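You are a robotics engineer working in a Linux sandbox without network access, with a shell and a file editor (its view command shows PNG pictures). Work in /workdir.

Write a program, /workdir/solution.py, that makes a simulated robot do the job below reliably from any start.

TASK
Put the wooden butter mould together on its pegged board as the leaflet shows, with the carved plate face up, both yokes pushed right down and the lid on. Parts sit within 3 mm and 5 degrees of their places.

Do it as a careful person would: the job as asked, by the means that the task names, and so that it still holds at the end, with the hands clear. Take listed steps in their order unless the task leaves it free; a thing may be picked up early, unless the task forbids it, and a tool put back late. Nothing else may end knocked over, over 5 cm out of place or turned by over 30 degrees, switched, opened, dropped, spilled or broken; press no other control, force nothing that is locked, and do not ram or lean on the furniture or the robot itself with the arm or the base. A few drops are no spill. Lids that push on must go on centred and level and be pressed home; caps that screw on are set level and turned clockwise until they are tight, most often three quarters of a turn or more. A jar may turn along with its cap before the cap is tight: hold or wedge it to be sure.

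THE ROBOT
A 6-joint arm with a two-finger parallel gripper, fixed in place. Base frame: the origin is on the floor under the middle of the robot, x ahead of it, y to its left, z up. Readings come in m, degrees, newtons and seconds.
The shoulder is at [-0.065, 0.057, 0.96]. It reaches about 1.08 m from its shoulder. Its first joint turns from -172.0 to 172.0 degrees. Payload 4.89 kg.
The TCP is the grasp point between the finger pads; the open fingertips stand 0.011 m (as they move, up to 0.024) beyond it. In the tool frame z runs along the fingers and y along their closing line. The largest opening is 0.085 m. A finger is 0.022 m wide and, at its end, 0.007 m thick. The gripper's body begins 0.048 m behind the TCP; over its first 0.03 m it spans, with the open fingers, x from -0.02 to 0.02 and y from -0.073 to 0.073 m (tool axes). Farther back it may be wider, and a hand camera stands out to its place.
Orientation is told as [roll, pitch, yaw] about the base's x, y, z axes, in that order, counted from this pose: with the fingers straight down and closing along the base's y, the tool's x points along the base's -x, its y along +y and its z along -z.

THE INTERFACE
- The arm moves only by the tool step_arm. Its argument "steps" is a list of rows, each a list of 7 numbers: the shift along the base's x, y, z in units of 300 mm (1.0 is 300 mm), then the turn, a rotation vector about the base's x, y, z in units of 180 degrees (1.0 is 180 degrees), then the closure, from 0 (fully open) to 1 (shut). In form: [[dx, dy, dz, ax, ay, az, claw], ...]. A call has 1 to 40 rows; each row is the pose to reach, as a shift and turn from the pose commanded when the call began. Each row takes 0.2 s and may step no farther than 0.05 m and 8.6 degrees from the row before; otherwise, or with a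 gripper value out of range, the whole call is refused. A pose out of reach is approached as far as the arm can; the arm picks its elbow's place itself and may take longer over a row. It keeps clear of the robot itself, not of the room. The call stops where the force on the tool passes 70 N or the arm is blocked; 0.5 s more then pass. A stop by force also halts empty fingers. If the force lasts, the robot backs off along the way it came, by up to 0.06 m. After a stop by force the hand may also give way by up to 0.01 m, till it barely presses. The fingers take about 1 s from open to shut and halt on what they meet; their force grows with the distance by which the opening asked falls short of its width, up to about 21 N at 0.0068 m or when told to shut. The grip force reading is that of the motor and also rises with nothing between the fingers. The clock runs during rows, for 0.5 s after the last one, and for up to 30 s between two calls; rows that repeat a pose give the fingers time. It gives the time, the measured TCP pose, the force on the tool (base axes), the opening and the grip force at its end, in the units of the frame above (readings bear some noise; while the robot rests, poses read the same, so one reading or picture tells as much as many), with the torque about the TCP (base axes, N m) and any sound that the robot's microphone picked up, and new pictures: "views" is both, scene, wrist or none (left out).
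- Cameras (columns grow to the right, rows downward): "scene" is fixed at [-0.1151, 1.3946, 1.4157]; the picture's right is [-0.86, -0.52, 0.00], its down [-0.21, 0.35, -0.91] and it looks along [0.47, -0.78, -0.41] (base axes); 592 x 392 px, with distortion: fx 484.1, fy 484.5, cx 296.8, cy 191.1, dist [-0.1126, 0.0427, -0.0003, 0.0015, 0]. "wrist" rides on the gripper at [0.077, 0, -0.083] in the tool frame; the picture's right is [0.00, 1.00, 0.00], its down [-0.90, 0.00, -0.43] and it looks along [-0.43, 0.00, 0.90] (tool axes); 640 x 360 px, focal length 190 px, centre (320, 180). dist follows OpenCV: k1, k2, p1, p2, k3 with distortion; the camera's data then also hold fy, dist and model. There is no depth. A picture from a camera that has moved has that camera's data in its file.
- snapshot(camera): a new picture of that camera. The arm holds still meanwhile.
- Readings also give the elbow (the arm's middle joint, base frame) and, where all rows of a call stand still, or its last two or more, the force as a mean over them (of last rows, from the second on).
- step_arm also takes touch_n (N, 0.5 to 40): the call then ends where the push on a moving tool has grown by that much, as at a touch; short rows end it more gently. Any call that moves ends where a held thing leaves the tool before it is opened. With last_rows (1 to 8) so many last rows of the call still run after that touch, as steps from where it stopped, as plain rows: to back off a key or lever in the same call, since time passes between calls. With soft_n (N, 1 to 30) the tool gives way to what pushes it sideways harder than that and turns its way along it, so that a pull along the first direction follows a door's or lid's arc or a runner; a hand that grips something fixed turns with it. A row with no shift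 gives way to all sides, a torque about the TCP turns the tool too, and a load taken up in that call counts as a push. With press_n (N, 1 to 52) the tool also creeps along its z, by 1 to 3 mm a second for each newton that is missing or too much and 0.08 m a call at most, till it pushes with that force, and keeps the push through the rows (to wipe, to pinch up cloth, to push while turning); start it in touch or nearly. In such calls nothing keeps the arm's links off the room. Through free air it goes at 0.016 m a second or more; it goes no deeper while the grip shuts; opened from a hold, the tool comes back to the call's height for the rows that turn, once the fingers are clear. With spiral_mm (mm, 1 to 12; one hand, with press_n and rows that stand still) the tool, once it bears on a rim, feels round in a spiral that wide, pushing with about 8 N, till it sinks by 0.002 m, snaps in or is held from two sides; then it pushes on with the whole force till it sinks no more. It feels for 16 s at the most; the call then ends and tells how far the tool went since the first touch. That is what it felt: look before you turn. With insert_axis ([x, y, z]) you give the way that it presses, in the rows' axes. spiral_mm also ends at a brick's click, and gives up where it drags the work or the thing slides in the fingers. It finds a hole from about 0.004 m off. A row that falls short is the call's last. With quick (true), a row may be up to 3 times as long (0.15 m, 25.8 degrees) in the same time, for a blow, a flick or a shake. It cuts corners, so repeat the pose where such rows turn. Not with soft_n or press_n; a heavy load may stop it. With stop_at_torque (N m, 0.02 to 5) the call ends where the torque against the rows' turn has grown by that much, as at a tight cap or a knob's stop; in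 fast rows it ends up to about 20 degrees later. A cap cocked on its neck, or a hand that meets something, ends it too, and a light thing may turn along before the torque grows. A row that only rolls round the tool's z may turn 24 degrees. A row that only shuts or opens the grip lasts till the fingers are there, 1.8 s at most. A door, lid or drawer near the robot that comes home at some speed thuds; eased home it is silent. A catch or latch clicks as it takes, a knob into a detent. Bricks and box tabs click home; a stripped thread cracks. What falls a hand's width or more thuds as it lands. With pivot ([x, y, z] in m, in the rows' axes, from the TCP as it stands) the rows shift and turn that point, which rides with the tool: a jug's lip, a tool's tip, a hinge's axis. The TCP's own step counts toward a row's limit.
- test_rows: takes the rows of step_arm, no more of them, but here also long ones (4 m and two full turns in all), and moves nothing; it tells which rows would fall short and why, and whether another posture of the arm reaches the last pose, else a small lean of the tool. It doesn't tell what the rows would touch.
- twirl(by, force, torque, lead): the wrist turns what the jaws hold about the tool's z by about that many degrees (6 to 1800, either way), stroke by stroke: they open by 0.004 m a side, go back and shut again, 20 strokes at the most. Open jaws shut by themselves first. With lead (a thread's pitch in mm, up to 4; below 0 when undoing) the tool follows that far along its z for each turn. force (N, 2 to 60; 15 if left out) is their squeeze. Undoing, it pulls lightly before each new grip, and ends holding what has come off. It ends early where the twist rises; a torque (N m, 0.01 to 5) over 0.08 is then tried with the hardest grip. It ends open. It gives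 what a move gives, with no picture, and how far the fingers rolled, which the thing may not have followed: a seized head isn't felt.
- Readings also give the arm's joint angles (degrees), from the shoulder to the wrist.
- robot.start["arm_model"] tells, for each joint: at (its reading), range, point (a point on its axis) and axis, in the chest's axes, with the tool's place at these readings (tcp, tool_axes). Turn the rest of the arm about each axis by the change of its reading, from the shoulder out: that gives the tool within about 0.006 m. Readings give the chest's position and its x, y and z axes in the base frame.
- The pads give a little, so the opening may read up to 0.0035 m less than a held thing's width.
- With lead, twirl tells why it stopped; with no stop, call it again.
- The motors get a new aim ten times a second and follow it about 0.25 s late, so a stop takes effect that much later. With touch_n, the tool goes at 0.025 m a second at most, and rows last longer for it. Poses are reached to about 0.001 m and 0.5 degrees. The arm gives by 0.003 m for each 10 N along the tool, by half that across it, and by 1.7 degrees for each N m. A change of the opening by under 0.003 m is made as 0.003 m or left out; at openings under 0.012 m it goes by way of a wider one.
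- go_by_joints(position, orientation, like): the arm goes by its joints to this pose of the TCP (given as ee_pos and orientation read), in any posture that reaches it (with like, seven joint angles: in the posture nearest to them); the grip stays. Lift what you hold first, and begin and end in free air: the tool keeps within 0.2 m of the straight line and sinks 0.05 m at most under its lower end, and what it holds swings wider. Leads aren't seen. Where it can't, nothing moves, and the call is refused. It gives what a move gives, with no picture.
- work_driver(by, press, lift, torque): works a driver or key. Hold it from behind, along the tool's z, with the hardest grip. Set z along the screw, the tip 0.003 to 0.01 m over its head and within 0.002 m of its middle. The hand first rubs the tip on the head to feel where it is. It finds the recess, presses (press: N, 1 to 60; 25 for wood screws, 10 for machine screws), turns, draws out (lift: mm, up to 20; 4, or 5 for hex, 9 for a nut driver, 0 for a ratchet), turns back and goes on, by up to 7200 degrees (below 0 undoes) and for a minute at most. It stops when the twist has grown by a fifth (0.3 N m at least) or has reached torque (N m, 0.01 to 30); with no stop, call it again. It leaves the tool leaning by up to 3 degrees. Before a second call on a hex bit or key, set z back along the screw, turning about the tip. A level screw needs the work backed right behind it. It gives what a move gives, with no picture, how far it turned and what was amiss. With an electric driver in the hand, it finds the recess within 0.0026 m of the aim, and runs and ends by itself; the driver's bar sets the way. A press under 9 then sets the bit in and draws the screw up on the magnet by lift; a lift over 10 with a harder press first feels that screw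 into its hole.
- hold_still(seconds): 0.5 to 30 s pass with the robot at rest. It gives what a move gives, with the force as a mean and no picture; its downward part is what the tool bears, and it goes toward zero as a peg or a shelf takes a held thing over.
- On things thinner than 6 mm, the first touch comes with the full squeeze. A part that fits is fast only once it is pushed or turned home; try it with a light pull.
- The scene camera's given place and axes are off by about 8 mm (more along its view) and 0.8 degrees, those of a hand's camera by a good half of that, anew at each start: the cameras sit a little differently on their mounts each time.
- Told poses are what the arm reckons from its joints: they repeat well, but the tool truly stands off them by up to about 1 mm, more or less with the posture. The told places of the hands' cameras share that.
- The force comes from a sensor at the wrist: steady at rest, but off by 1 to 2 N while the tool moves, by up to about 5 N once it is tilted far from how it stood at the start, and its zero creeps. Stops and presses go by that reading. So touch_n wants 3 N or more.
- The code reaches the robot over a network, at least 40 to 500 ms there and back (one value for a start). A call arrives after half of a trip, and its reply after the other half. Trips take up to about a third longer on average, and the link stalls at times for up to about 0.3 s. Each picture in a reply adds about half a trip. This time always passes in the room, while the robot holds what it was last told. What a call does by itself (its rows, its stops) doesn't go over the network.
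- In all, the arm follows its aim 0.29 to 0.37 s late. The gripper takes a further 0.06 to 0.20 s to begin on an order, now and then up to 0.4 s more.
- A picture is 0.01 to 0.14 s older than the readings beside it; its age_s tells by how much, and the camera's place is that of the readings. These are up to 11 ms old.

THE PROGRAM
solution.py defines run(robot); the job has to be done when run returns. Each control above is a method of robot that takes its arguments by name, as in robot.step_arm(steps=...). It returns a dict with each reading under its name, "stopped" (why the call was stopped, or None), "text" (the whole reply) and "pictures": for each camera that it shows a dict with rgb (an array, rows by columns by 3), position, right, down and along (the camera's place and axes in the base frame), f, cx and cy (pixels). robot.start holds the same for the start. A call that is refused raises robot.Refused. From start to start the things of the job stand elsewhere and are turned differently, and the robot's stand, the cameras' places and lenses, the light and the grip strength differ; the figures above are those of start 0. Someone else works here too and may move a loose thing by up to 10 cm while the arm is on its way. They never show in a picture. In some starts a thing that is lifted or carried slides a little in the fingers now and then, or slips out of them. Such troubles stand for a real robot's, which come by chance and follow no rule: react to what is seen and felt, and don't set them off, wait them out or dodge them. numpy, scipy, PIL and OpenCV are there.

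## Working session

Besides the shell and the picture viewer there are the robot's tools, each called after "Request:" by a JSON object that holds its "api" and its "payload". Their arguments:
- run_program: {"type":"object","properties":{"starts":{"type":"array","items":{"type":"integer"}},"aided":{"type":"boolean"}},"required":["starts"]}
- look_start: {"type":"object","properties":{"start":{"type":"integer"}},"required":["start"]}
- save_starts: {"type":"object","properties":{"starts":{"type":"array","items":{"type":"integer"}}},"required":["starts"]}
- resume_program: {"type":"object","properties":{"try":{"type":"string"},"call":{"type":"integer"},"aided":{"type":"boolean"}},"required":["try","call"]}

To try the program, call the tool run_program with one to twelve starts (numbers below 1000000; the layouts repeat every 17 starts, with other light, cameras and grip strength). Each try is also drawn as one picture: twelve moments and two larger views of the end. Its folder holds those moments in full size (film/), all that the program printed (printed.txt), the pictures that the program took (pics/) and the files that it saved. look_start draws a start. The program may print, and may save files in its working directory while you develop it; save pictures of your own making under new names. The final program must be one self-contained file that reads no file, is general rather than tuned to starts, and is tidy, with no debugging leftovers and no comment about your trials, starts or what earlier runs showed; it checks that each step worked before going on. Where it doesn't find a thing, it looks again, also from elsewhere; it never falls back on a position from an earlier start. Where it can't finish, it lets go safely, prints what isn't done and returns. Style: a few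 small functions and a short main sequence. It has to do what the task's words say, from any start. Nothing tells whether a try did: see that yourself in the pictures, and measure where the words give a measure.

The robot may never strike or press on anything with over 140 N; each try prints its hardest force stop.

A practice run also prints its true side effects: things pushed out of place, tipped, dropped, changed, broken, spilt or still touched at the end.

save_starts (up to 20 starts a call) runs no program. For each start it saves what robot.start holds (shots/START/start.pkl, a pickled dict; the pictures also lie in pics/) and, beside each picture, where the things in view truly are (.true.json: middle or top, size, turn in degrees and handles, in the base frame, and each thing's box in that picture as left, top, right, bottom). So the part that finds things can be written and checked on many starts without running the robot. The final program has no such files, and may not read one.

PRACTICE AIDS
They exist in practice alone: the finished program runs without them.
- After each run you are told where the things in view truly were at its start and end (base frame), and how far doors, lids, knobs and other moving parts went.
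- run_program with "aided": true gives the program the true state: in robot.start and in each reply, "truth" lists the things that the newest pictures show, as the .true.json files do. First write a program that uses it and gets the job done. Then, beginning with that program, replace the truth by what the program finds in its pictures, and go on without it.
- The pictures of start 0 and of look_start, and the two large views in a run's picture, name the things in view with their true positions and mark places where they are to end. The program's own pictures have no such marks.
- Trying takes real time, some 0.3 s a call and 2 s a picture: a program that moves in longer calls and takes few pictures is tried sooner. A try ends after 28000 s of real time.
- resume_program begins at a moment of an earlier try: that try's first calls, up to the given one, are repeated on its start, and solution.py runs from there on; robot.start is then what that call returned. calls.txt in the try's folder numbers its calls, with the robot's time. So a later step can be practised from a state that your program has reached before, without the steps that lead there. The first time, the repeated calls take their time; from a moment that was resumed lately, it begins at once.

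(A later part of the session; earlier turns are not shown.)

```bash
cd /workdir; cat dev/p5_job.py dev/hooks.py
```

```text
# ---------------------------------------------------------------- taking hold

# The width that is gripped, and the height of the fingertips on the part.
GRIPS = {PLATE: (0.054, 0.004), SIDE: (0.012, 0.047), END: (0.012, 0.042), YOKE: (0.014, 0.026), LID: (0.030, 0.030)}


class Hold:
    """A way to grip a part: the tool's pose in the part's frame, and the openings."""

    def __init__(self, tips, approach, closing, width):
        axes = np.array([np.cross(closing, approach), closing, approach], float).T
        self.pose = pose(tips - fingertip(width) * axes[:, 2], axes)
        self.width, self.open = width, min(width + 0.024, FULL_OPENING)


def upright_holds(part):
    width, height = GRIPS[part.shape]
    return [Hold(UP * height, -UP, [0, side, 0], width) for side in BOTH]


def backed_off(tool, distance):
    return tool @ pose([0, 0, -distance])


def is_workable(bench, part, tool, width, opening):
    """Whether the hand can come to this pose and grip the part there without touching anything else."""
    way = [backed_off(tool, distance) for distance in (0, 0.03, 0.06)]
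    return (bench.headroom(tool, width) > 1.5 * MM and all(bench.wrist_is_clear(p) for p in way[::2])
            and all(bench.gap(p, opening, [part]) > 1.5 * MM for p in way))


def sight(bench, things, sigma):
    """Take a picture and fit the things to it."""
    view = bench.look()
    if bench.refit([view], things, sigma) < GOOD_FIT:
        raise Lost(f"the {things[0].name} is not where it was")
    return view


def grasp(bench, part, hold):
    """Come to the part, watching that it stays where it is, and shut the fingers on it."""
    arm = bench.arm
    arm.grip(hold.open)
    bench.travel(backed_off(part.pose @ hold.pose, 0.06))
    sight(bench, [part], SOMEWHAT)
    goal = part.pose @ hold.pose
    arm.move(backed_off(goal, 0.045), settle=0)
    if arm.feel(goal, 4):
        raise Lost(f"the fingers met something on the way to the {part.name}")
    sight(bench, [part], SOMEWHAT / 2)
    if np.abs(difference(goal, part.pose @ hold.pose) / spread(4, 4, 4, 3, 3, 3)).max() > 1:
        raise Lost(f"the {part.name} has shifted")
    arm.move(part.pose @ hold.pose, settle=0)
    bench.set_apart(part)
    part.handled = True
    arm.grip(0)


def take(bench, part, hold):
    """Grip the part and lift it a little."""
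    arm = bench.arm
    grasp(bench, part, hold)
    if abs(arm.opening - hold.width) > 0.004:
        arm.grip(hold.open)
        raise Lost(f"the fingers missed the {part.name}")
    # The pads centre the part between them and lay its flat faces along theirs.
    meant = inverse(hold.pose)
    slip = difference(meant, inverse(arm.tool) @ part.pose) * [1, 0, 1, 0, 1, part.shape is LID]
    bench.held, bench.in_hand = part, pose(meant[:3, 3] + slip[:3], from_rotvec(slip[3:]) @ meant[:3, :3])
    arm.move(raised(arm.aim, 0.016), step=0.008, settle=0)
    arm.move(backed_off(arm.aim, 0.02), step=0.015, settle=0)


def gauge_held(bench, view):
    """Measure how the part lies in the hand: as it was gripped, unless it has clearly slid."""
    part, twist = bench.held, 2 if bench.held.shape is LID else 0.3
    pads = view.tool @ pose([0, 0, fingertip(view.opening) - 0.008])
    steady = bench.refit([view], [part], spread(0.8, 0.7, 0.2, 0.05, 0.08, twist), frame=pads)
    as_gripped = part.pose
    slid = bench.refit([view], [part], spread(5, 0.5, 5, 0.1, 5, 2 * twist), frame=pads)
    change = difference(as_gripped, part.pose)
    trace("slid", round(slid - steady, 2), np.round(change / spread(1, 1, 1, 1, 1, 1), 1))
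    if slid < steady + 0.03 or np.abs(change / spread(1.5, 1.5, 1.5, 1.2, 1.2, 1.2)).max() < 1:
        part.pose = as_gripped
    if max(steady, slid) < GOOD_FIT:
        raise Trouble(f"the {part.name} lies oddly in the hand")
    bench.in_hand = inverse(view.tool) @ part.pose
    trace("in hand", bench.in_hand)


def let_go(bench, margin):
    arm = bench.arm
    bench.held.pose = arm.tool @ bench.in_hand
    bench.held = None
    arm.grip(arm.opening + margin)
    arm.move(backed_off(arm.aim, 0.045), step=0.012, settle=0)


# ---------------------------------------------------------------- setting parts up

def resting(shape, up, spot=np.zeros(3), yaw=0.0):
    """The pose of a shape that stands on this spot with this one of its axes pointing up."""
    edge = np.eye(3)[int(abs(up[0]) > 0.5)]
    rotation = turn("z", yaw) @ np.array([edge, np.cross(up, edge), up])
    return pose(spot - rotation @ shape.centre + UP * (shape.centre @ up - (shape.skin @ up).min()), rotation)


def upward_axis(place):
    """The axis of a part, with its sign, that points most nearly up."""
    index = np.abs(place[2, :3]).argmax()
    return np.eye(3)[index] * np.sign(place[2, index])


def leaning_holds(shape, up, closing, leans, skews=(0,)):
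    """Holds that lean about the closing line, those with much pad near the part's middle first."""
    along, rated = np.cross(closing, up), []
    length, height, width = np.abs([along, up, closing]) @ shape.size
    pad = lattice(np.linspace(-0.009, 0.009, 5), [0], -np.arange(0.002, 0.03, 0.004)).reshape(-1, 3)
    for lean, skew, side in itertools.product(np.radians(leans), skews, BOTH):
        swing = from_rotvec(up * np.radians(skew))
        approach, lowest = swing @ (-np.cos(lean) * up - np.sin(lean) * along), 0.003 + 0.011 * abs(np.sin(lean))
        for x, z in itertools.product(np.linspace(-0.4, 0.4, 9) * length, np.linspace(lowest, max(lowest, 0.9 * height), 7)):
            hold = Hold(shape.centre + x * along + (z - height / 2) * up, approach, side * swing @ closing, width)
            contact = (apply(hold.pose, pad + UP * fingertip(width)) - shape.centre) @ np.array([along, up]).T
            contact = contact[(np.abs(contact) < [length / 2, height / 2]).all(1)]
            if len(contact) > 2:
                lever = np.linalg.norm(contact.mean(0))
                rated.append(((lever + 0.025) / min(len(contact), 20) ** 0.5 * (1 + abs(skew) / 10), hold))
    holds = [hold for _, hold in sorted(rated, key=lambda pair: pair[0])]
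    return (h for h in holds if hand_distance(apply(inverse(h.pose), shape.skin), h.open) > 2 * MM)


def free_place(bench, part, up, in_hand, width):
    """A clear place within easy reach where the hand can stand the part with this axis up, or None."""
    table = bench.table
    if bench.headroom(resting(part.shape, up, table.middle) @ inverse(in_hand), width) < 3 * MM:
        return None
    spots = apply(table.pose, lattice(*[np.arange(0.14 - h, h - 0.14, 0.04) for h in table.half], [0]).reshape(-1, 3))
    things = np.vstack([t.skin[::11] for t in bench.others(part)])
    room = np.linalg.norm(spots[:, None, :2] - things[:, :2], axis=2).min(1)
    stretch = np.abs(np.linalg.norm((spots - bench.arm.base)[:, :2], axis=1) - 0.58)
    for spot in spots[np.argsort(stretch - 3 * np.minimum(room, 0.17))[:12]]:
        for yaw in heading(bench.arm.outward(spot)) + np.array([0, 180, 90, -90, 45, -45, 135, -135]):
            place = resting(part.shape, up, spot, yaw)
            tool = place @ inverse(in_hand)
            if (is_workable(bench, part, tool, width, FULL_OPENING)
                    and bench.gap(tool, width, [part], (part.shape, in_hand)) > 0.04):
                return place
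    return None


def set_down(bench, up):
    """Stand the held part on a clear place of the table."""
    arm = bench.arm
    place = free_place(bench, bench.held, up, bench.in_hand, arm.opening)
    if place is None:
        raise Trouble(f"there is no room to put the {bench.held.name} down")
    bench.travel(raised(place @ inverse(bench.in_hand), 0.03), step=0.025)
    with contextlib.suppress(Trouble):
        gauge_held(bench, bench.look())
    goal = place @ inverse(bench.in_hand)
    arm.move(raised(goal, 0.025))
    arm.feel(raised(goal, -0.012), 3.5, step=0.003)
    part = bench.held
    let_go(bench, 0.016)
    part.pose = place


def quarter_turns(part):
    """The closing line, and the axes to bring up, for a quarter turn towards upright."""
    up, (x, y, z) = upward_axis(part.pose), np.eye(3)
    if up[1]:
        return (x, [z]) if part.shape.size[0] < 0.075 else (z, [x, -x])
    return y, ([x, -x] if up[2] < 0 else [z])


def rearrange(bench, part):
    """Carry the part to a clear place, turning it a quarter towards upright if it has fallen over."""
    up, (closing, new_ups) = upward_axis(part.pose), quarter_turns(part)
    for new_up in new_ups:
        way = np.cross(closing, up) @ new_up
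        leans = way * np.array([45, 35, 55]) if way else np.array([0, 15, -15, 30, -30, 45, -45])
        for hold in itertools.islice(leaning_holds(part.shape, up, closing, leans), 400):
            if (is_workable(bench, part, part.pose @ hold.pose, hold.width, hold.open)
                    and free_place(bench, part, new_up, inverse(hold.pose), hold.width) is not None):
                take(bench, part, hold)
                set_down(bench, new_up)
                return True
    return False


def draw_closer(bench, part):
    """Pinch a part that is hard to get at, askew if need be, and slide it along a free lane."""
    arm, up = bench.arm, upward_axis(part.pose)
    obstacles = np.vstack([t.skin for t in bench.others(part)])
    ways = [turn("z", angle) @ -arm.outward(part.centre) for angle in (0, 20, -20, 40, -40, 60, -60, 90, -90)]
    lanes = [way * length for length in (0.12, 0.08, 0.05) for way in ways
             if all(part.shape.distance(apply(inverse(pose(t * length * way) @ part.pose), obstacles)) > 0.02 * t
                    for t in (0.25, 0.5, 0.75, 1))]
    for hold in leaning_holds(part.shape, up, quarter_turns(part)[0], (0, 35, -35, 50, -50), (0, 12, -12, 22, -22)):
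        hold.open = FULL_OPENING
        tool = part.pose @ hold.pose
        if arm.solve(tool) is not None and is_workable(bench, part, tool, hold.width, hold.open):
            for lane in lanes:
                if all(is_workable(bench, part, pose(t * lane) @ tool, hold.width, hold.open) for t in (0.5, 1)):
                    grasp(bench, part, hold)
                    arm.feel(pose(lane + 2 * MM * UP) @ arm.aim, 10)
                    arm.grip(FULL_OPENING)
                    arm.move(backed_off(arm.aim, 0.06), step=0.015)
                    part.found = False
                    return
    raise Trouble(f"the hand cannot get at the {part.name}")


# ---------------------------------------------------------------- fitting parts in

# A part's place on the board: its turn, its distance from the middle and its height,
# and how far above this place it first meets the mould.
PLACES = {PLATE: (0, 0, 0.022, 0.008), SIDE: (0, 0.034, 0.012, 0.010), END: (90, 0.071, 0.022, 0.062),
          YOKE: (90, 0.094, 0.060, 0.024), LID: (0, 0, 0.072, 0.012)}
ORDER = (PLATE, SIDE, SIDE, END, END, YOKE, YOKE, LID)


def places(shape):
    yaw, offset, height, _ = PLACES[shape]
    return [pose(rotation=turn("z", yaw + flip)) @ pose([0, -offset, height], turn("z", spin))
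            for flip in (0, 180)[:1 + bool(offset)] for spin in (0, 180)[:1 + shape.symmetric]]


def free_places(bench, shape):
    taken = [apply(inverse(bench.mould[0].pose), t.pose[:3, 3]) for t in bench.mould if t.shape is shape]
    return [p for p in places(shape) if all(np.linalg.norm(p[:3, 3] - spot) > 0.02 for spot in taken)]


def exact_place(bench, shape, place):
    """The place in the base frame, allowing for the play of the parts that are already in."""
    board = bench.mould[0].pose
    sides, ends = [[inverse(board) @ t.pose for t in bench.mould if t.shape is s] for s in (SIDE, END)]
    if shape in (PLATE, SIDE):
        return board @ place
    stations = (-0.071, 0.071) if shape is LID else (place[0, 3],)
    crossings = np.array([[apply(side, [x * side[0, 0], 0, 0]) for side in sides] for x in stations])
    a, b = crossings.mean(1) if shape is LID else crossings[0]
    x, y, _ = (a + b) / 2
    x = np.mean([end[0, 3] for end in ends]) if shape is LID else x
    return board @ pose([x, y, place[2, 3]], turn("z", heading((b - a) * np.sign((b - a) @ place[:3, 0]))))


def wrist_roll(bench, part, tool, width, opening):
    """How far the wrist is rolled at this pose; without end where the hand cannot work there."""
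    return abs(bench.arm.solve(tool)[5]) if is_workable(bench, part, tool, width, opening) else np.inf


def best_place(bench, part, in_hand, width):
    """The wrist's roll at the free place that it serves most easily, and that place."""
    board = bench.mould[0].pose
    return min(((wrist_roll(bench, part, board @ p @ inverse(in_hand), width, width + 0.002), p)
                for p in free_places(bench, part.shape)), key=lambda pair: pair[0])


def fetch(bench, shape):
    """Take up a part of this shape, or else make one ready to be taken up."""
    parts = [t for t in bench.others(*bench.mould) if t.shape is shape]
    if not parts:
        raise Lost("the next part is not in sight")
    options = [(wrist_roll(bench, part, part.pose @ hold.pose, hold.width, hold.open)
                + best_place(bench, part, inverse(hold.pose), hold.width)[0], part, hold)
               for part in parts if part.pose[2, 2] > 0.9 for hold in upright_holds(part)]
    options = [option for option in options if np.isfinite(option[0])]
    if options:
        take(bench, *min(options, key=lambda option: option[0])[1:])
    elif not any(rearrange(bench, part) for part in parts):
        draw_closer(bench, parts[0])
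        bench.take_stock()


def measure_goal(bench, place, sigma):
    """Look at the mould and the held part together.  Gives the tool's pose that seats the part."""
    gauge_held(bench, sight(bench, bench.mould, sigma))
    return exact_place(bench, bench.held.shape, place) @ inverse(bench.in_hand)


def lower_into_place(bench, goal, entry):
    """Line the part up just above the rim and feel it down, with a wiggle where it catches.
    Gives how far it stays above its place."""
    arm, place = bench.arm, goal @ bench.in_hand
    along, out = place[:3, 0], place[:3, 1]
    out = out * (1 if out @ (place[:3, 3] - bench.mould[0].centre) > 0 else -1)
    run_up = 0.003 * (along + out + UP)
    arm.true_up(goal, np.degrees(0.45 * MM / bench.held.shape.size[0]))
    arm.move(pose(run_up + UP * (entry + 0.004), np.eye(3)) @ pose(goal[:3, 3], arm.aim[:3, :3]), step=0.01, settle=0)
    arm.land(raised(goal, entry + 0.003), bench.in_hand[:3, 3], run_up)
    centred = arm.aim
    for x, y in ((0, 0), (0, 1), (1, 0), (-1, 0), (0, -1), (2, 1), (-2, 1), (0, 2), (0, -2)):
        if x or y:
            arm.move(pose(1.1 * MM * (x * along + y * out) + UP * (arm.aim[2, 3] - centred[2, 3] + MM)) @ centred)
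        arm.feel(raised(arm.aim, goal[2, 3] - arm.tool[2, 3] - 0.004), 4, step=0.0022)
        short = arm.tool[2, 3] - goal[2, 3]
        trace("short", short)
        if short < 0.0018:
            break
    return short


def seat(bench):
    """Bring the held part to its place and put it in."""
    arm, part = bench.arm, bench.held
    roll, place = best_place(bench, part, bench.in_hand, arm.opening)
    if not np.isfinite(roll):
        raise Trouble(f"the hand cannot bring the {part.name} to its place")
    entry = PLACES[part.shape][3]
    bench.travel(raised(bench.mould[0].pose @ place @ inverse(bench.in_hand), entry + 0.04), step=0.03)
    goal = measure_goal(bench, place, SOMEWHAT)
    for _ in range(2):
        arm.move(raised(goal, entry + 0.022), step=0.012, settle=2)
        goal = measure_goal(bench, place, SLIGHTLY * 2)
        if lower_into_place(bench, goal, entry) < min(entry - 0.004, 0.008):
            let_go(bench, 0.008)
            part.pose = exact_place(bench, part.shape, place)
            bench.groups.remove([part])
            bench.mould.append(part)
            return
        arm.move(raised(arm.aim, goal[2, 3] + entry + 0.02 - arm.tool[2, 3]), step=0.008)
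    raise Trouble(f"the {part.name} does not go in")


def press_home(bench, part):
    """Push on the part's top with shut fingers."""
    arm = bench.arm
    goal = pose(apply(part.pose, UP * part.shape.skin[:, 2].max()) + UP * fingertip(0), arm.aim[:3, :3])
    arm.grip(0)
    arm.move(raised(goal, 0.012))
    arm.feel(raised(goal, -0.02), force=30, step=0.003)
    trace("pressed", arm.tool[2, 3] - goal[2, 3])
    arm.move(raised(goal, 0.03), step=0.015, settle=0)


def sits_right(bench, views, part):
    """Measure a part on the mould, and tell whether it is in its place."""
    board = bench.mould[0].pose
    if support(views, [part], bench.others(part), unseen=-1) < 0:
        return True
    place = min((board @ p for p in places(part.shape)), key=lambda p: np.linalg.norm(difference(p, part.pose)))
    score = bench.refit(views, [part], spread(1, 1, 3, 1.5, 1.5, 0.7))
    off = np.abs(difference(place @ pose(part.shape.centre), part.pose @ pose(part.shape.centre)))
    trace("off", difference(np.eye(4), inverse(place) @ part.pose))
    if score < 0.65 or (off / spread(2.5, 2.5, 2, 3, 3, 3)).max() > 1:
        return False
    part.pose = pose([*part.centre[:2], place[2, 3]], turn("z", heading(part.pose[:3, 0])))
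    bench.refit(views, [part], spread(0.5, 0.5, 0.2, 0, 0, 0.3))
    return True


def inspect(bench):
    """Look at the mould along and across.  Parts that do not sit right no longer count to it."""
    arm, board = bench.arm, bench.mould[0]
    arm.grip(FULL_OPENING)
    facing, yaw = heading(arm.outward(board.centre)) - 12, lean_and_yaw(arm.aim[:3, :3])[1]
    first = facing - (facing - heading(board.pose[:3, 0])) % 90
    middle = apply(board.pose, [0, 0, 0.6 * max(t.skin[:, 2].max() - board.pose[2, 3] for t in bench.mould)])
    views = bench.look_from(bench.aimed_at(middle, angle, 15, 0.2)
                            for angle in sorted((first, first + 90), key=lambda a: abs(wrapped(a - yaw))))
    bench.refit(views, bench.mould, SOMEWHAT / 2)
    if bench.refit(views, [board], SLIGHTLY) < GOOD_FIT:
        raise Lost("the board is not where it was")
    wrong = [part for part in bench.mould[:0:-1] if not sits_right(bench, views, part)]
    for part in wrong:
        bench.set_apart(part)
    if wrong:
        raise Lost(f"the {wrong[0].name} does not sit right")


# ---------------------------------------------------------------- the job

def missing(bench):
    """The shapes still to go in, in the leaflet's order."""
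    shapes = list(ORDER)
    for part in bench.mould[1:]:
        shapes.remove(part.shape)
    return shapes


def next_step(bench):
    if not bench.held:
        fetch(bench, missing(bench)[0])
    if bench.held:
        part = bench.held
        seat(bench)
        if part.shape in (YOKE, LID):
            press_home(bench, part)
        inspect(bench)


def recover(bench, trouble):
    """Get clear, find everything again, and free the hand for a fresh grip unless only the mould has moved."""
    arm = bench.arm
    if bench.held and arm.opening < 0.006:
        bench.held.found, bench.held = False, None
    arm.follow(arm.path(arm.aim, backed_off(arm.aim, 0.05), 0.012))
    if not bench.held:
        arm.grip(FULL_OPENING)
    bench.take_stock()
    if bench.held and not isinstance(trouble, Lost):
        set_down(bench, UP)


def run(robot):
    bench = Bench(robot)
    trace("bench", bench)
    bench.take_stock(bench.get_bearings())
    trouble = None
    for _ in range(16):
        try:
            if trouble:
                recover(bench, trouble)
            trouble = None
            if not missing(bench):
                break
            next_step(bench)
        except Trouble as error:
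            print(f"Setback: {error}.")
            trouble = error
    print("missing", len(missing(bench)))
    bench.arm.move(raised(bench.arm.aim, 0.06))


# ======== practice hooks
import pickle, traceback, time
KNOWN=('time_s','ee_pos','orientation','ft_force','moment','grip_width','grasp_force','joint angles','elbow',"joints allow a turn about the tool's z of",'chest position','chest axes','mean force')
CALLS=[]; LOG=[]; CTX={}
_print=print; OUT=[]
def print(*a,quiet=False):
    OUT.append(' '.join(map(str,a))); open('trace.txt','w').write('\n'.join(OUT)+'\n')
    if not OUT[-1].startswith(' '): _print(*a)
def _f(d): return ' '.join(f'{v:.2f}' for v in np.r_[d[:3]*1e3,np.degrees(d[3:])])
def trace(kind,*a):
    b=CTX.get('bench')
    if kind=='bench': CTX['bench']=a[0]
    elif kind=='view':
        v=a[0]; LOG.append(dict(pic=CTX['pic'],tool=v.tool,opening=v.opening,mount=v.mount.copy(),held=b.held and b.held.name,fits=[],
            things=[(t.name,SHAPES.index(t.shape),t.pose.copy(),t is b.held) for t in b.others()]))
    elif kind=='fit':
        ts,q=a; p=ts[0].pose
        if LOG: LOG[-1]['fits'].append(([(t.name,SHAPES.index(t.shape),t.pose.copy()) for t in ts],q))
        print(f'  [{len(LOG)-1}] fit {ts[0].name}x{len(ts)} {q:.2f} at {np.round(p[:3,3]*1e3,1).tolist()} yaw {heading(p[:3,0]):.2f} up {np.round(p[2,:3],2).tolist()}')
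    elif kind=='in hand': print('     in hand',np.round(a[0][:3,3]*1e3,2).tolist(),np.round((np.degrees(Rotation.from_matrix(a[0][:3,:3]@np.diag([1,-1,-1.])).as_euler('xyz'))+90)%180-90,2).tolist())
    elif kind in('creep','off'): print('    ',kind,_f(a[0]))
    elif kind in('short','pressed'): print('    ',kind,round(a[0]*1e3,2),bool(b.arm.reply['stopped']),b.arm.reply['ft_force'],b.arm.reply['moment'])
    else: print('    ',kind,*a)
SHAPES=[BOARD,PLATE,SIDE,END,YOKE,LID,LONG_HOLDER,SHORT_HOLDER,LEAFLET]
class Spy:
    def __init__(s,r): s.r=r; s.n=0
    def __getattr__(s,k):
        f=getattr(s.r,k)
        if not callable(f) or k=='Refused': return f
        def g(**kw):
            r=f(**kw); s.n+=1
            if k=='snapshot':
                p=dict(r['pictures']['wrist']); p['rgb']=cv2.imencode('.png',p['rgb'])[1]; p['call']=s.n; CTX['pic']=p
            else:
                CALLS.append((s.n,k,{a:b for a,b in kw.items() if a!='steps'},len(kw.get('steps',[])),r['text']))
                extra=[l for l in r['text'].split('\n') if l.split(':')[0] not in KNOWN and 'as much as was asked' not in l]
                if extra: print('  !! call',s.n,extra,r['ee_pos'],r['grip_width'])
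            CTX['time']=r.get('time_s',CTX.get('time'))
            return r
        return g
_run=run
def run(robot):
    spy=Spy(robot); t0=time.process_time()
    try: _run(spy)
    except Exception: print(traceback.format_exc()[-900:])
    print('calls',spy.n,'pictures',len(LOG),'robot time',CTX.get('time'),'cpu',round(time.process_time()-t0))
    pickle.dump(LOG,open('log.pkl','wb')); pickle.dump(CALLS,open('calls.pkl','wb'))
```

```bash
cd /workdir; ls runs/011_start0 runs/011_start0/film; cat runs/011_start0/printed.txt; ls start0/pics; cat shots/0/pics/*.true.json 2>/dev/null | head -50
```

```text
runs/011_start0:
calls.pkl
calls.txt
film
film.png
log.pkl
pics
printed.txt
solution.py
trace.txt

runs/011_start0/film:
00_0s.png
01_27s.png
02_57s.png
03_90s.png
04_114s.png
05_146s.png
06_176s.png
07_222s.png
08_278s.png
09_352s.png
10_439s.png
11_540s.png
missing 0
calls 263 pictures 63 robot time 539.8 cpu 26
000_scene.json
000_scene.png
000_wrist.json
000_wrist.png
{"time_s": 0.0, "things": [{"name": "mould board", "centre": [0.48, 0.317, 0.755], "size": [0.26, 0.13, 0.03], "yaw": 48.0, "tilt": 0, "foot_top_z": [0.74, 0.77], "box": [272, 210, 372, 249]}, {"name": "carved plate", "centre": [0.816, -0.12, 0.748], "size": [0.128, 0.054, 0.016], "yaw": -146.0, "tilt": 0, "foot_top_z": [0.74, 0.756], "box": [284, 158, 316, 167]}, {"name": "long mould side", "centre": [0.697, 0.573, 0.786], "size": [0.226, 0.012, 0.072], "yaw": -104.0, "tilt": 0, "foot_top_z": [0.75, 0.822], "box": [165, 210, 239, 260]}, {"name": "short mould end", "centre": [0.748, 0.17, 0.781], "size": [0.012, 0.065, 0.062], "yaw": -116.0, "tilt": 0, "foot_top_z": [0.75, 0.812], "box": [266, 171, 279, 192]}, {"name": "locking yoke", "centre": [0.435, 0.602, 0.759], "size": [0.014, 0.108, 0.038], "yaw":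 -166.0, "tilt": 0, "foot_top_z": [0.74, 0.778], "box": [270, 260, 290, 298]}, {"name": "long mould side", "centre": [0.753, 0.559, 0.786], "size": [0.226, 0.012, 0.072], "yaw": 76.0, "tilt": 0, "foot_top_z": [0.75, 0.822], "box": [153, 203, 226, 253]}, {"name": "short mould end", "centre": [0.723, 0.118, 0.781], "size": [0.012, 0.065, 0.062], "yaw": -116.0, "tilt": 0, "foot_top_z": [0.75, 0.812], "box": [281, 168, 294, 188]}, {"name": "locking yoke", "centre": [0.521, 0.543, 0.759], "size": [0.014, 0.108, 0.038], "yaw": -132.0, "tilt": 0, "foot_top_z": [0.74, 0.778], "box": [257, 240, 272, 275]}, {"name": "mould lid", "centre": [0.556, -0.007, 0.765], "size": [0.148, 0.08, 0.05], "yaw": 3.0, "tilt": 0, "foot_top_z": [0.74, 0.79], "box": [323, 173, 371, 194]}]}{"time_s": 0.0, "things": [{"name": "mould board", "centre": [0.48, 0.317, 0.755], "size": [0.26, 0.13, 0.03], "yaw": 48.0, "tilt": 0, "foot_top_z": [0.74, 0.77], "box": [241, 212, 318, 284]}, {"name": "carved plate", "centre": [0.816, -0.12, 0.748], "size": [0.128, 0.054, 0.016], "yaw": -146.0, "tilt": 0, "foot_top_z": [0.74, 0.756]}, {"name": "long mould side", "centre": [0.697, 0.573, 0.786], "size": [0.226, 0.012, 0.072], "yaw": -104.0, "tilt": 0, "foot_top_z": [0.75, 0.822], "box": [320, 293, 388, 323]}, {"name": "short mould end", "centre": [0.748, 0.17, 0.781], "size": [0.012, 0.065, 0.062], "yaw": -116.0, "tilt": 0, "foot_top_z": [0.75, 0.812], "box": [232, 303, 242, 325]}, {"name": "locking yoke", "centre": [0.435, 0.602, 0.759], "size": [0.014, 0.108, 0.038], "yaw": -166.0, "tilt": 0, "foot_top_z": [0.74, 0.778], "box": [349, 231, 382, 251]}, {"name": "long mould side", "centre": [0.753, 0.559, 0.786], "size": [0.226, 0.012, 0.072], "yaw": 76.0, "tilt": 0, "foot_top_z": [0.75, 0.822], "box": [316, 303, 382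, 333]}, {"name": "short mould end", "centre": [0.723, 0.118, 0.781], "size": [0.012, 0.065, 0.062], "yaw": -116.0, "tilt": 0, "foot_top_z": [0.75, 0.812]}, {"name": "locking yoke", "centre": [0.521, 0.543, 0.759], "size": [0.014, 0.108, 0.038], "yaw": -132.0, "tilt": 0, "foot_top_z": [0.74, 0.778], "box": [332, 249, 362, 277]}, {"name": "mould lid", "centre": [0.556, -0.007, 0.765], "size": [0.148, 0.08, 0.05], "yaw": 3.0, "tilt": 0, "foot_top_z": [0.74, 0.79], "box": [148, 251, 187, 284]}]}
```

Request:
{"api": "run_program", "payload": {"starts": [18,19,20,21]}}

```text
start 18: the program ran to its end; ended at 692 s after 415 calls; force stops 0; side effects: none; picture: runs/012_start18/film.png
truly, at the start (base frame, m): mould board middle [0.564, 0.219, 0.755], turned -11.0 degrees; carved plate middle [0.658, -0.104, 0.748], turned 38.0 degrees; long mould side middle [0.683, 0.532, 0.786], turned -89.0 degrees; short mould end middle [0.684, 0.066, 0.781], turned -103.0 degrees; locking yoke middle [0.812, 0.592, 0.759], turned -1.0 degrees; long mould side middle [0.741, 0.533, 0.786], turned 91.0 degrees; short mould end middle [0.671, 0.01, 0.781], turned -103.0 degrees; locking yoke middle [0.563, 0.41, 0.759], turned -159.0 degrees; mould lid middle [0.38, -0.006, 0.765], turned -110.0 degrees; short draining holder middle [0.677, 0.038, 0.751], turned -103.0 degrees
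truly, at the end (base frame, m): mould board middle [0.566, 0.219, 0.755], turned -11.0 degrees; long mould side middle [0.573, 0.253, 0.788], turned 169.0 degrees; locking yoke middle [0.658, 0.201, 0.819], turned -11.0 degrees; long mould side middle [0.559, 0.186, 0.788], turned -11.0 degrees; short mould end middle [0.496, 0.232, 0.793], turned -11.0 degrees; locking yoke middle [0.474, 0.238, 0.819], turned 169.0 degrees; mould lid middle [0.566, 0.22, 0.837], turned -11.0 degrees; short draining holder middle [0.677, 0.038, 0.751], turned -103.0 degrees; long draining holder middle [0.712, 0.532, 0.751], turned -89.0 degrees; butter mould leaflet middle [0.959, 0.367, 0.873], turned -88.0 degrees
Setback: the yoke does not go in.
Setback: there is no room to put the lid down.
Setback: the arm stopped short (stopped in row 19: the held thing left the tool; the commanded pose is now the measured one).
Setback: there is no room to put the lid down.
missing 0
calls 415 pictures 92 robot time 692.1 cpu 37

start 19: the program ran to its end; ended at 826 s after 371 calls; force stops 0; side effects: none; picture: runs/012_start19/film.png
truly, at the start (base frame, m): mould board middle [0.526, 0.165, 0.755], turned 4.0 degrees; carved plate middle [0.933, -0.067, 0.748], turned 121.0 degrees; long mould side middle [0.731, 0.4, 0.786], turned -103.0 degrees; short mould end middle [0.775, -0.007, 0.781], turned -86.0 degrees; locking yoke middle [0.607, 0.578, 0.759], turned -124.0 degrees; long mould side middle [0.787, 0.387, 0.786], turned 77.0 degrees; short mould end middle [0.779, -0.065, 0.781], turned -86.0 degrees; locking yoke middle [0.571, 0.358, 0.759], turned -113.0 degrees; mould lid middle [0.619, -0.05, 0.765], turned -83.0 degrees; short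 draining holder middle [0.777, -0.036, 0.751], turned -86.0 degrees
truly, at the end (base frame, m): mould board middle [0.526, 0.165, 0.755], turned 3.0 degrees; carved plate middle [0.526, 0.165, 0.77], turned -177.0 degrees; long mould side middle [0.523, 0.2, 0.788], turned -177.0 degrees; short mould end middle [0.454, 0.161, 0.793], turned -176.0 degrees; locking yoke middle [0.607, 0.578, 0.759], turned -124.0 degrees; long mould side middle [0.527, 0.131, 0.788], turned 3.0 degrees; short mould end middle [0.596, 0.169, 0.793], turned 3.0 degrees; locking yoke middle [0.571, 0.358, 0.759], turned -113.0 degrees; mould lid middle [0.619, -0.05, 0.765], turned -83.0 degrees; long draining holder middle [0.759, 0.394, 0.751], turned -103.0 degrees; butter mould leaflet middle [0.99, 0.254, 0.873], turned -96.0 degrees
Setback: the end lies oddly in the hand.
Setback: the end lies oddly in the hand.
Setback: the plate does not sit right.
Setback: the hand cannot get at the plate.
Setback: the hand cannot get at the plate.
Setback: the hand cannot get at the plate.
Setback: the hand cannot get at the plate.
Setback: the hand cannot get at the plate.
Setback: the hand cannot get at the plate.
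Setback: the hand cannot get at the plate.
Setback: the hand cannot get at the plate.
Setback: the hand cannot get at the plate.
missing 4
Traceback (most recent call last):
  File "solution.py", line 1330, in run
    try: _run(spy)
         ~~~~^^^^^
  File "solution.py", line 1284, in run
    bench.arm.move(raised(bench.arm.aim, 0.06))
    ~~~~~~~~~~~~~~^^^^^^^^^^^^^^^^^^^^^^^^^^^^^
  File "solution.py", line 633, in move
    self.go(self.path(self.aim, goal, step), settle)
    ~~~~~~~^^^^^^^^^^^^^^^^^^^^^^^^^^^^^^^^^^^^^^^^^
  File "solution.py", line 630, in go
    raise Trouble(f"the arm stopped short ({self.reply['stopped'] or 'out of reach'})")
<run_path>.Trouble: the arm stopped short (out of reach)

calls 371 pictures 119 robot time 826.0 cpu 211

start 20: the program ran to its end; ended at 1295 s after 610 calls; force stops 0; side effects: none; picture: runs/012_start20/film.png
truly, at the start (base frame, m): mould board middle [0.665, 0.108, 0.755], turned 100.0 degrees; carved plate middle [0.766, -0.317, 0.748], turned -15.0 degrees; long mould side middle [0.814, 0.318, 0.786], turned -100.0 degrees; short mould end middle [0.867, -0.023, 0.781], turned -91.0 degrees; locking yoke middle [0.629, 0.465, 0.759], turned 35.0 degrees; long mould side middle [0.871, 0.308, 0.786], turned 80.0 degrees; short mould end middle [0.866, -0.081, 0.781], turned -91.0 degrees; locking yoke middle [0.553, 0.362, 0.759], turned 109.0 degrees; mould lid middle [0.708, -0.184, 0.765], turned -165.0 degrees
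truly, at the end (base frame, m): mould board middle [0.664, 0.108, 0.755], turned 100.0 degrees; carved plate middle [0.664, 0.109, 0.77], turned -80.0 degrees; long mould side middle [0.697, 0.114, 0.788], turned 100.0 degrees; short mould end middle [0.652, 0.179, 0.793], turned -80.0 degrees; locking yoke middle [0.629, 0.465, 0.759], turned 35.0 degrees; long mould side middle [0.63, 0.103, 0.788], turned -80.0 degrees; short mould end middle [0.675, 0.038, 0.793], turned -81.0 degrees; locking yoke middle [0.553, 0.362, 0.759], turned 109.0 degrees; mould lid middle [0.708, -0.184, 0.765], turned -165.0 degrees; long draining holder middle [0.842, 0.313, 0.751], turned -100.0 degrees
Setback: the plate does not sit right.
  s = (x.conj() * x).real
solution.py:272: RuntimeWarning: overflow encountered in cast
  return (local[..., :2] / np.maximum(local[..., 2:], 1e-3) * self.focal + self.middle).astype(np.float32)
  a = op(a[slice1], a[slice2])
Setback: the next part is not in sight.
solution.py:50: RuntimeWarning: overflow encountered in matmul
  return pose(-matrix[:3, :3].T @ matrix[:3, 3], matrix[:3, :3].T)
solution.py:514: RuntimeWarning: overflow encountered in matmul
  motion = lead_pose @ inverse(things[0].pose)
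solution.py:514: RuntimeWarning: invalid value encountered in matmul
  motion = lead_pose @ inverse(things[0].pose)
solution.py:516: RuntimeWarning: invalid value encountered in matmul
  thing.pose = motion @ thing.pose
Setback: the next part is not in sight.
Setback: the next part is not in sight.
Setback: the next part is not in sight.
Setback: the next part is not in sight.
Setback: the next part is not in sight.
Setback: the next part is not in sight.
Setback: the next part is not in sight.
Setback: the next part is not in sight.
Setback: the next part is not in sight.
Setback: the next part is not in sight.
missing 4
calls 610 pictures 254 robot time 1294.8 cpu 179

start 21: the program ran to its end; ended at 562 s after 277 calls; force stops 0; side effects: none; picture: runs/012_start21/film.png
truly, at the start (base frame, m): mould board middle [0.749, 0.019, 0.755], turned 172.0 degrees; carved plate middle [0.743, -0.362, 0.748], turned 16.0 degrees; long mould side middle [0.806, 0.335, 0.786], turned -83.0 degrees; short mould end middle [0.824, -0.168, 0.781], turned -83.0 degrees; locking yoke middle [0.601, 0.48, 0.759], turned -77.0 degrees; long mould side middle [0.863, 0.342, 0.786], turned 97.0 degrees; short mould end middle [0.831, -0.226, 0.781], turned -83.0 degrees; locking yoke middle [0.509, 0.168, 0.759], turned 47.0 degrees; mould lid middle [0.587, -0.182, 0.765], turned -86.0 degrees
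truly, at the end (base frame, m): mould board middle [0.75, 0.019, 0.755], turned 172.0 degrees; long mould side middle [0.755, 0.053, 0.788], turned 172.0 degrees; short mould end middle [0.68, 0.03, 0.793], turned 172.0 degrees; locking yoke middle [0.657, 0.032, 0.819], turned 172.0 degrees; long mould side middle [0.746, -0.015, 0.788], turned -8.0 degrees; locking yoke middle [0.844, 0.007, 0.819], turned -7.0 degrees; mould lid middle [0.75, 0.019, 0.837], turned -8.0 degrees; short draining holder middle [0.828, -0.197, 0.751], turned -83.0 degrees; butter mould leaflet middle [1.072, 0.102, 0.873], turned -78.0 degrees; long draining holder middle [0.834, 0.338, 0.751], turned -83.0 degrees
missing 0
calls 277 pictures 63 robot time 561.9 cpu 27
```

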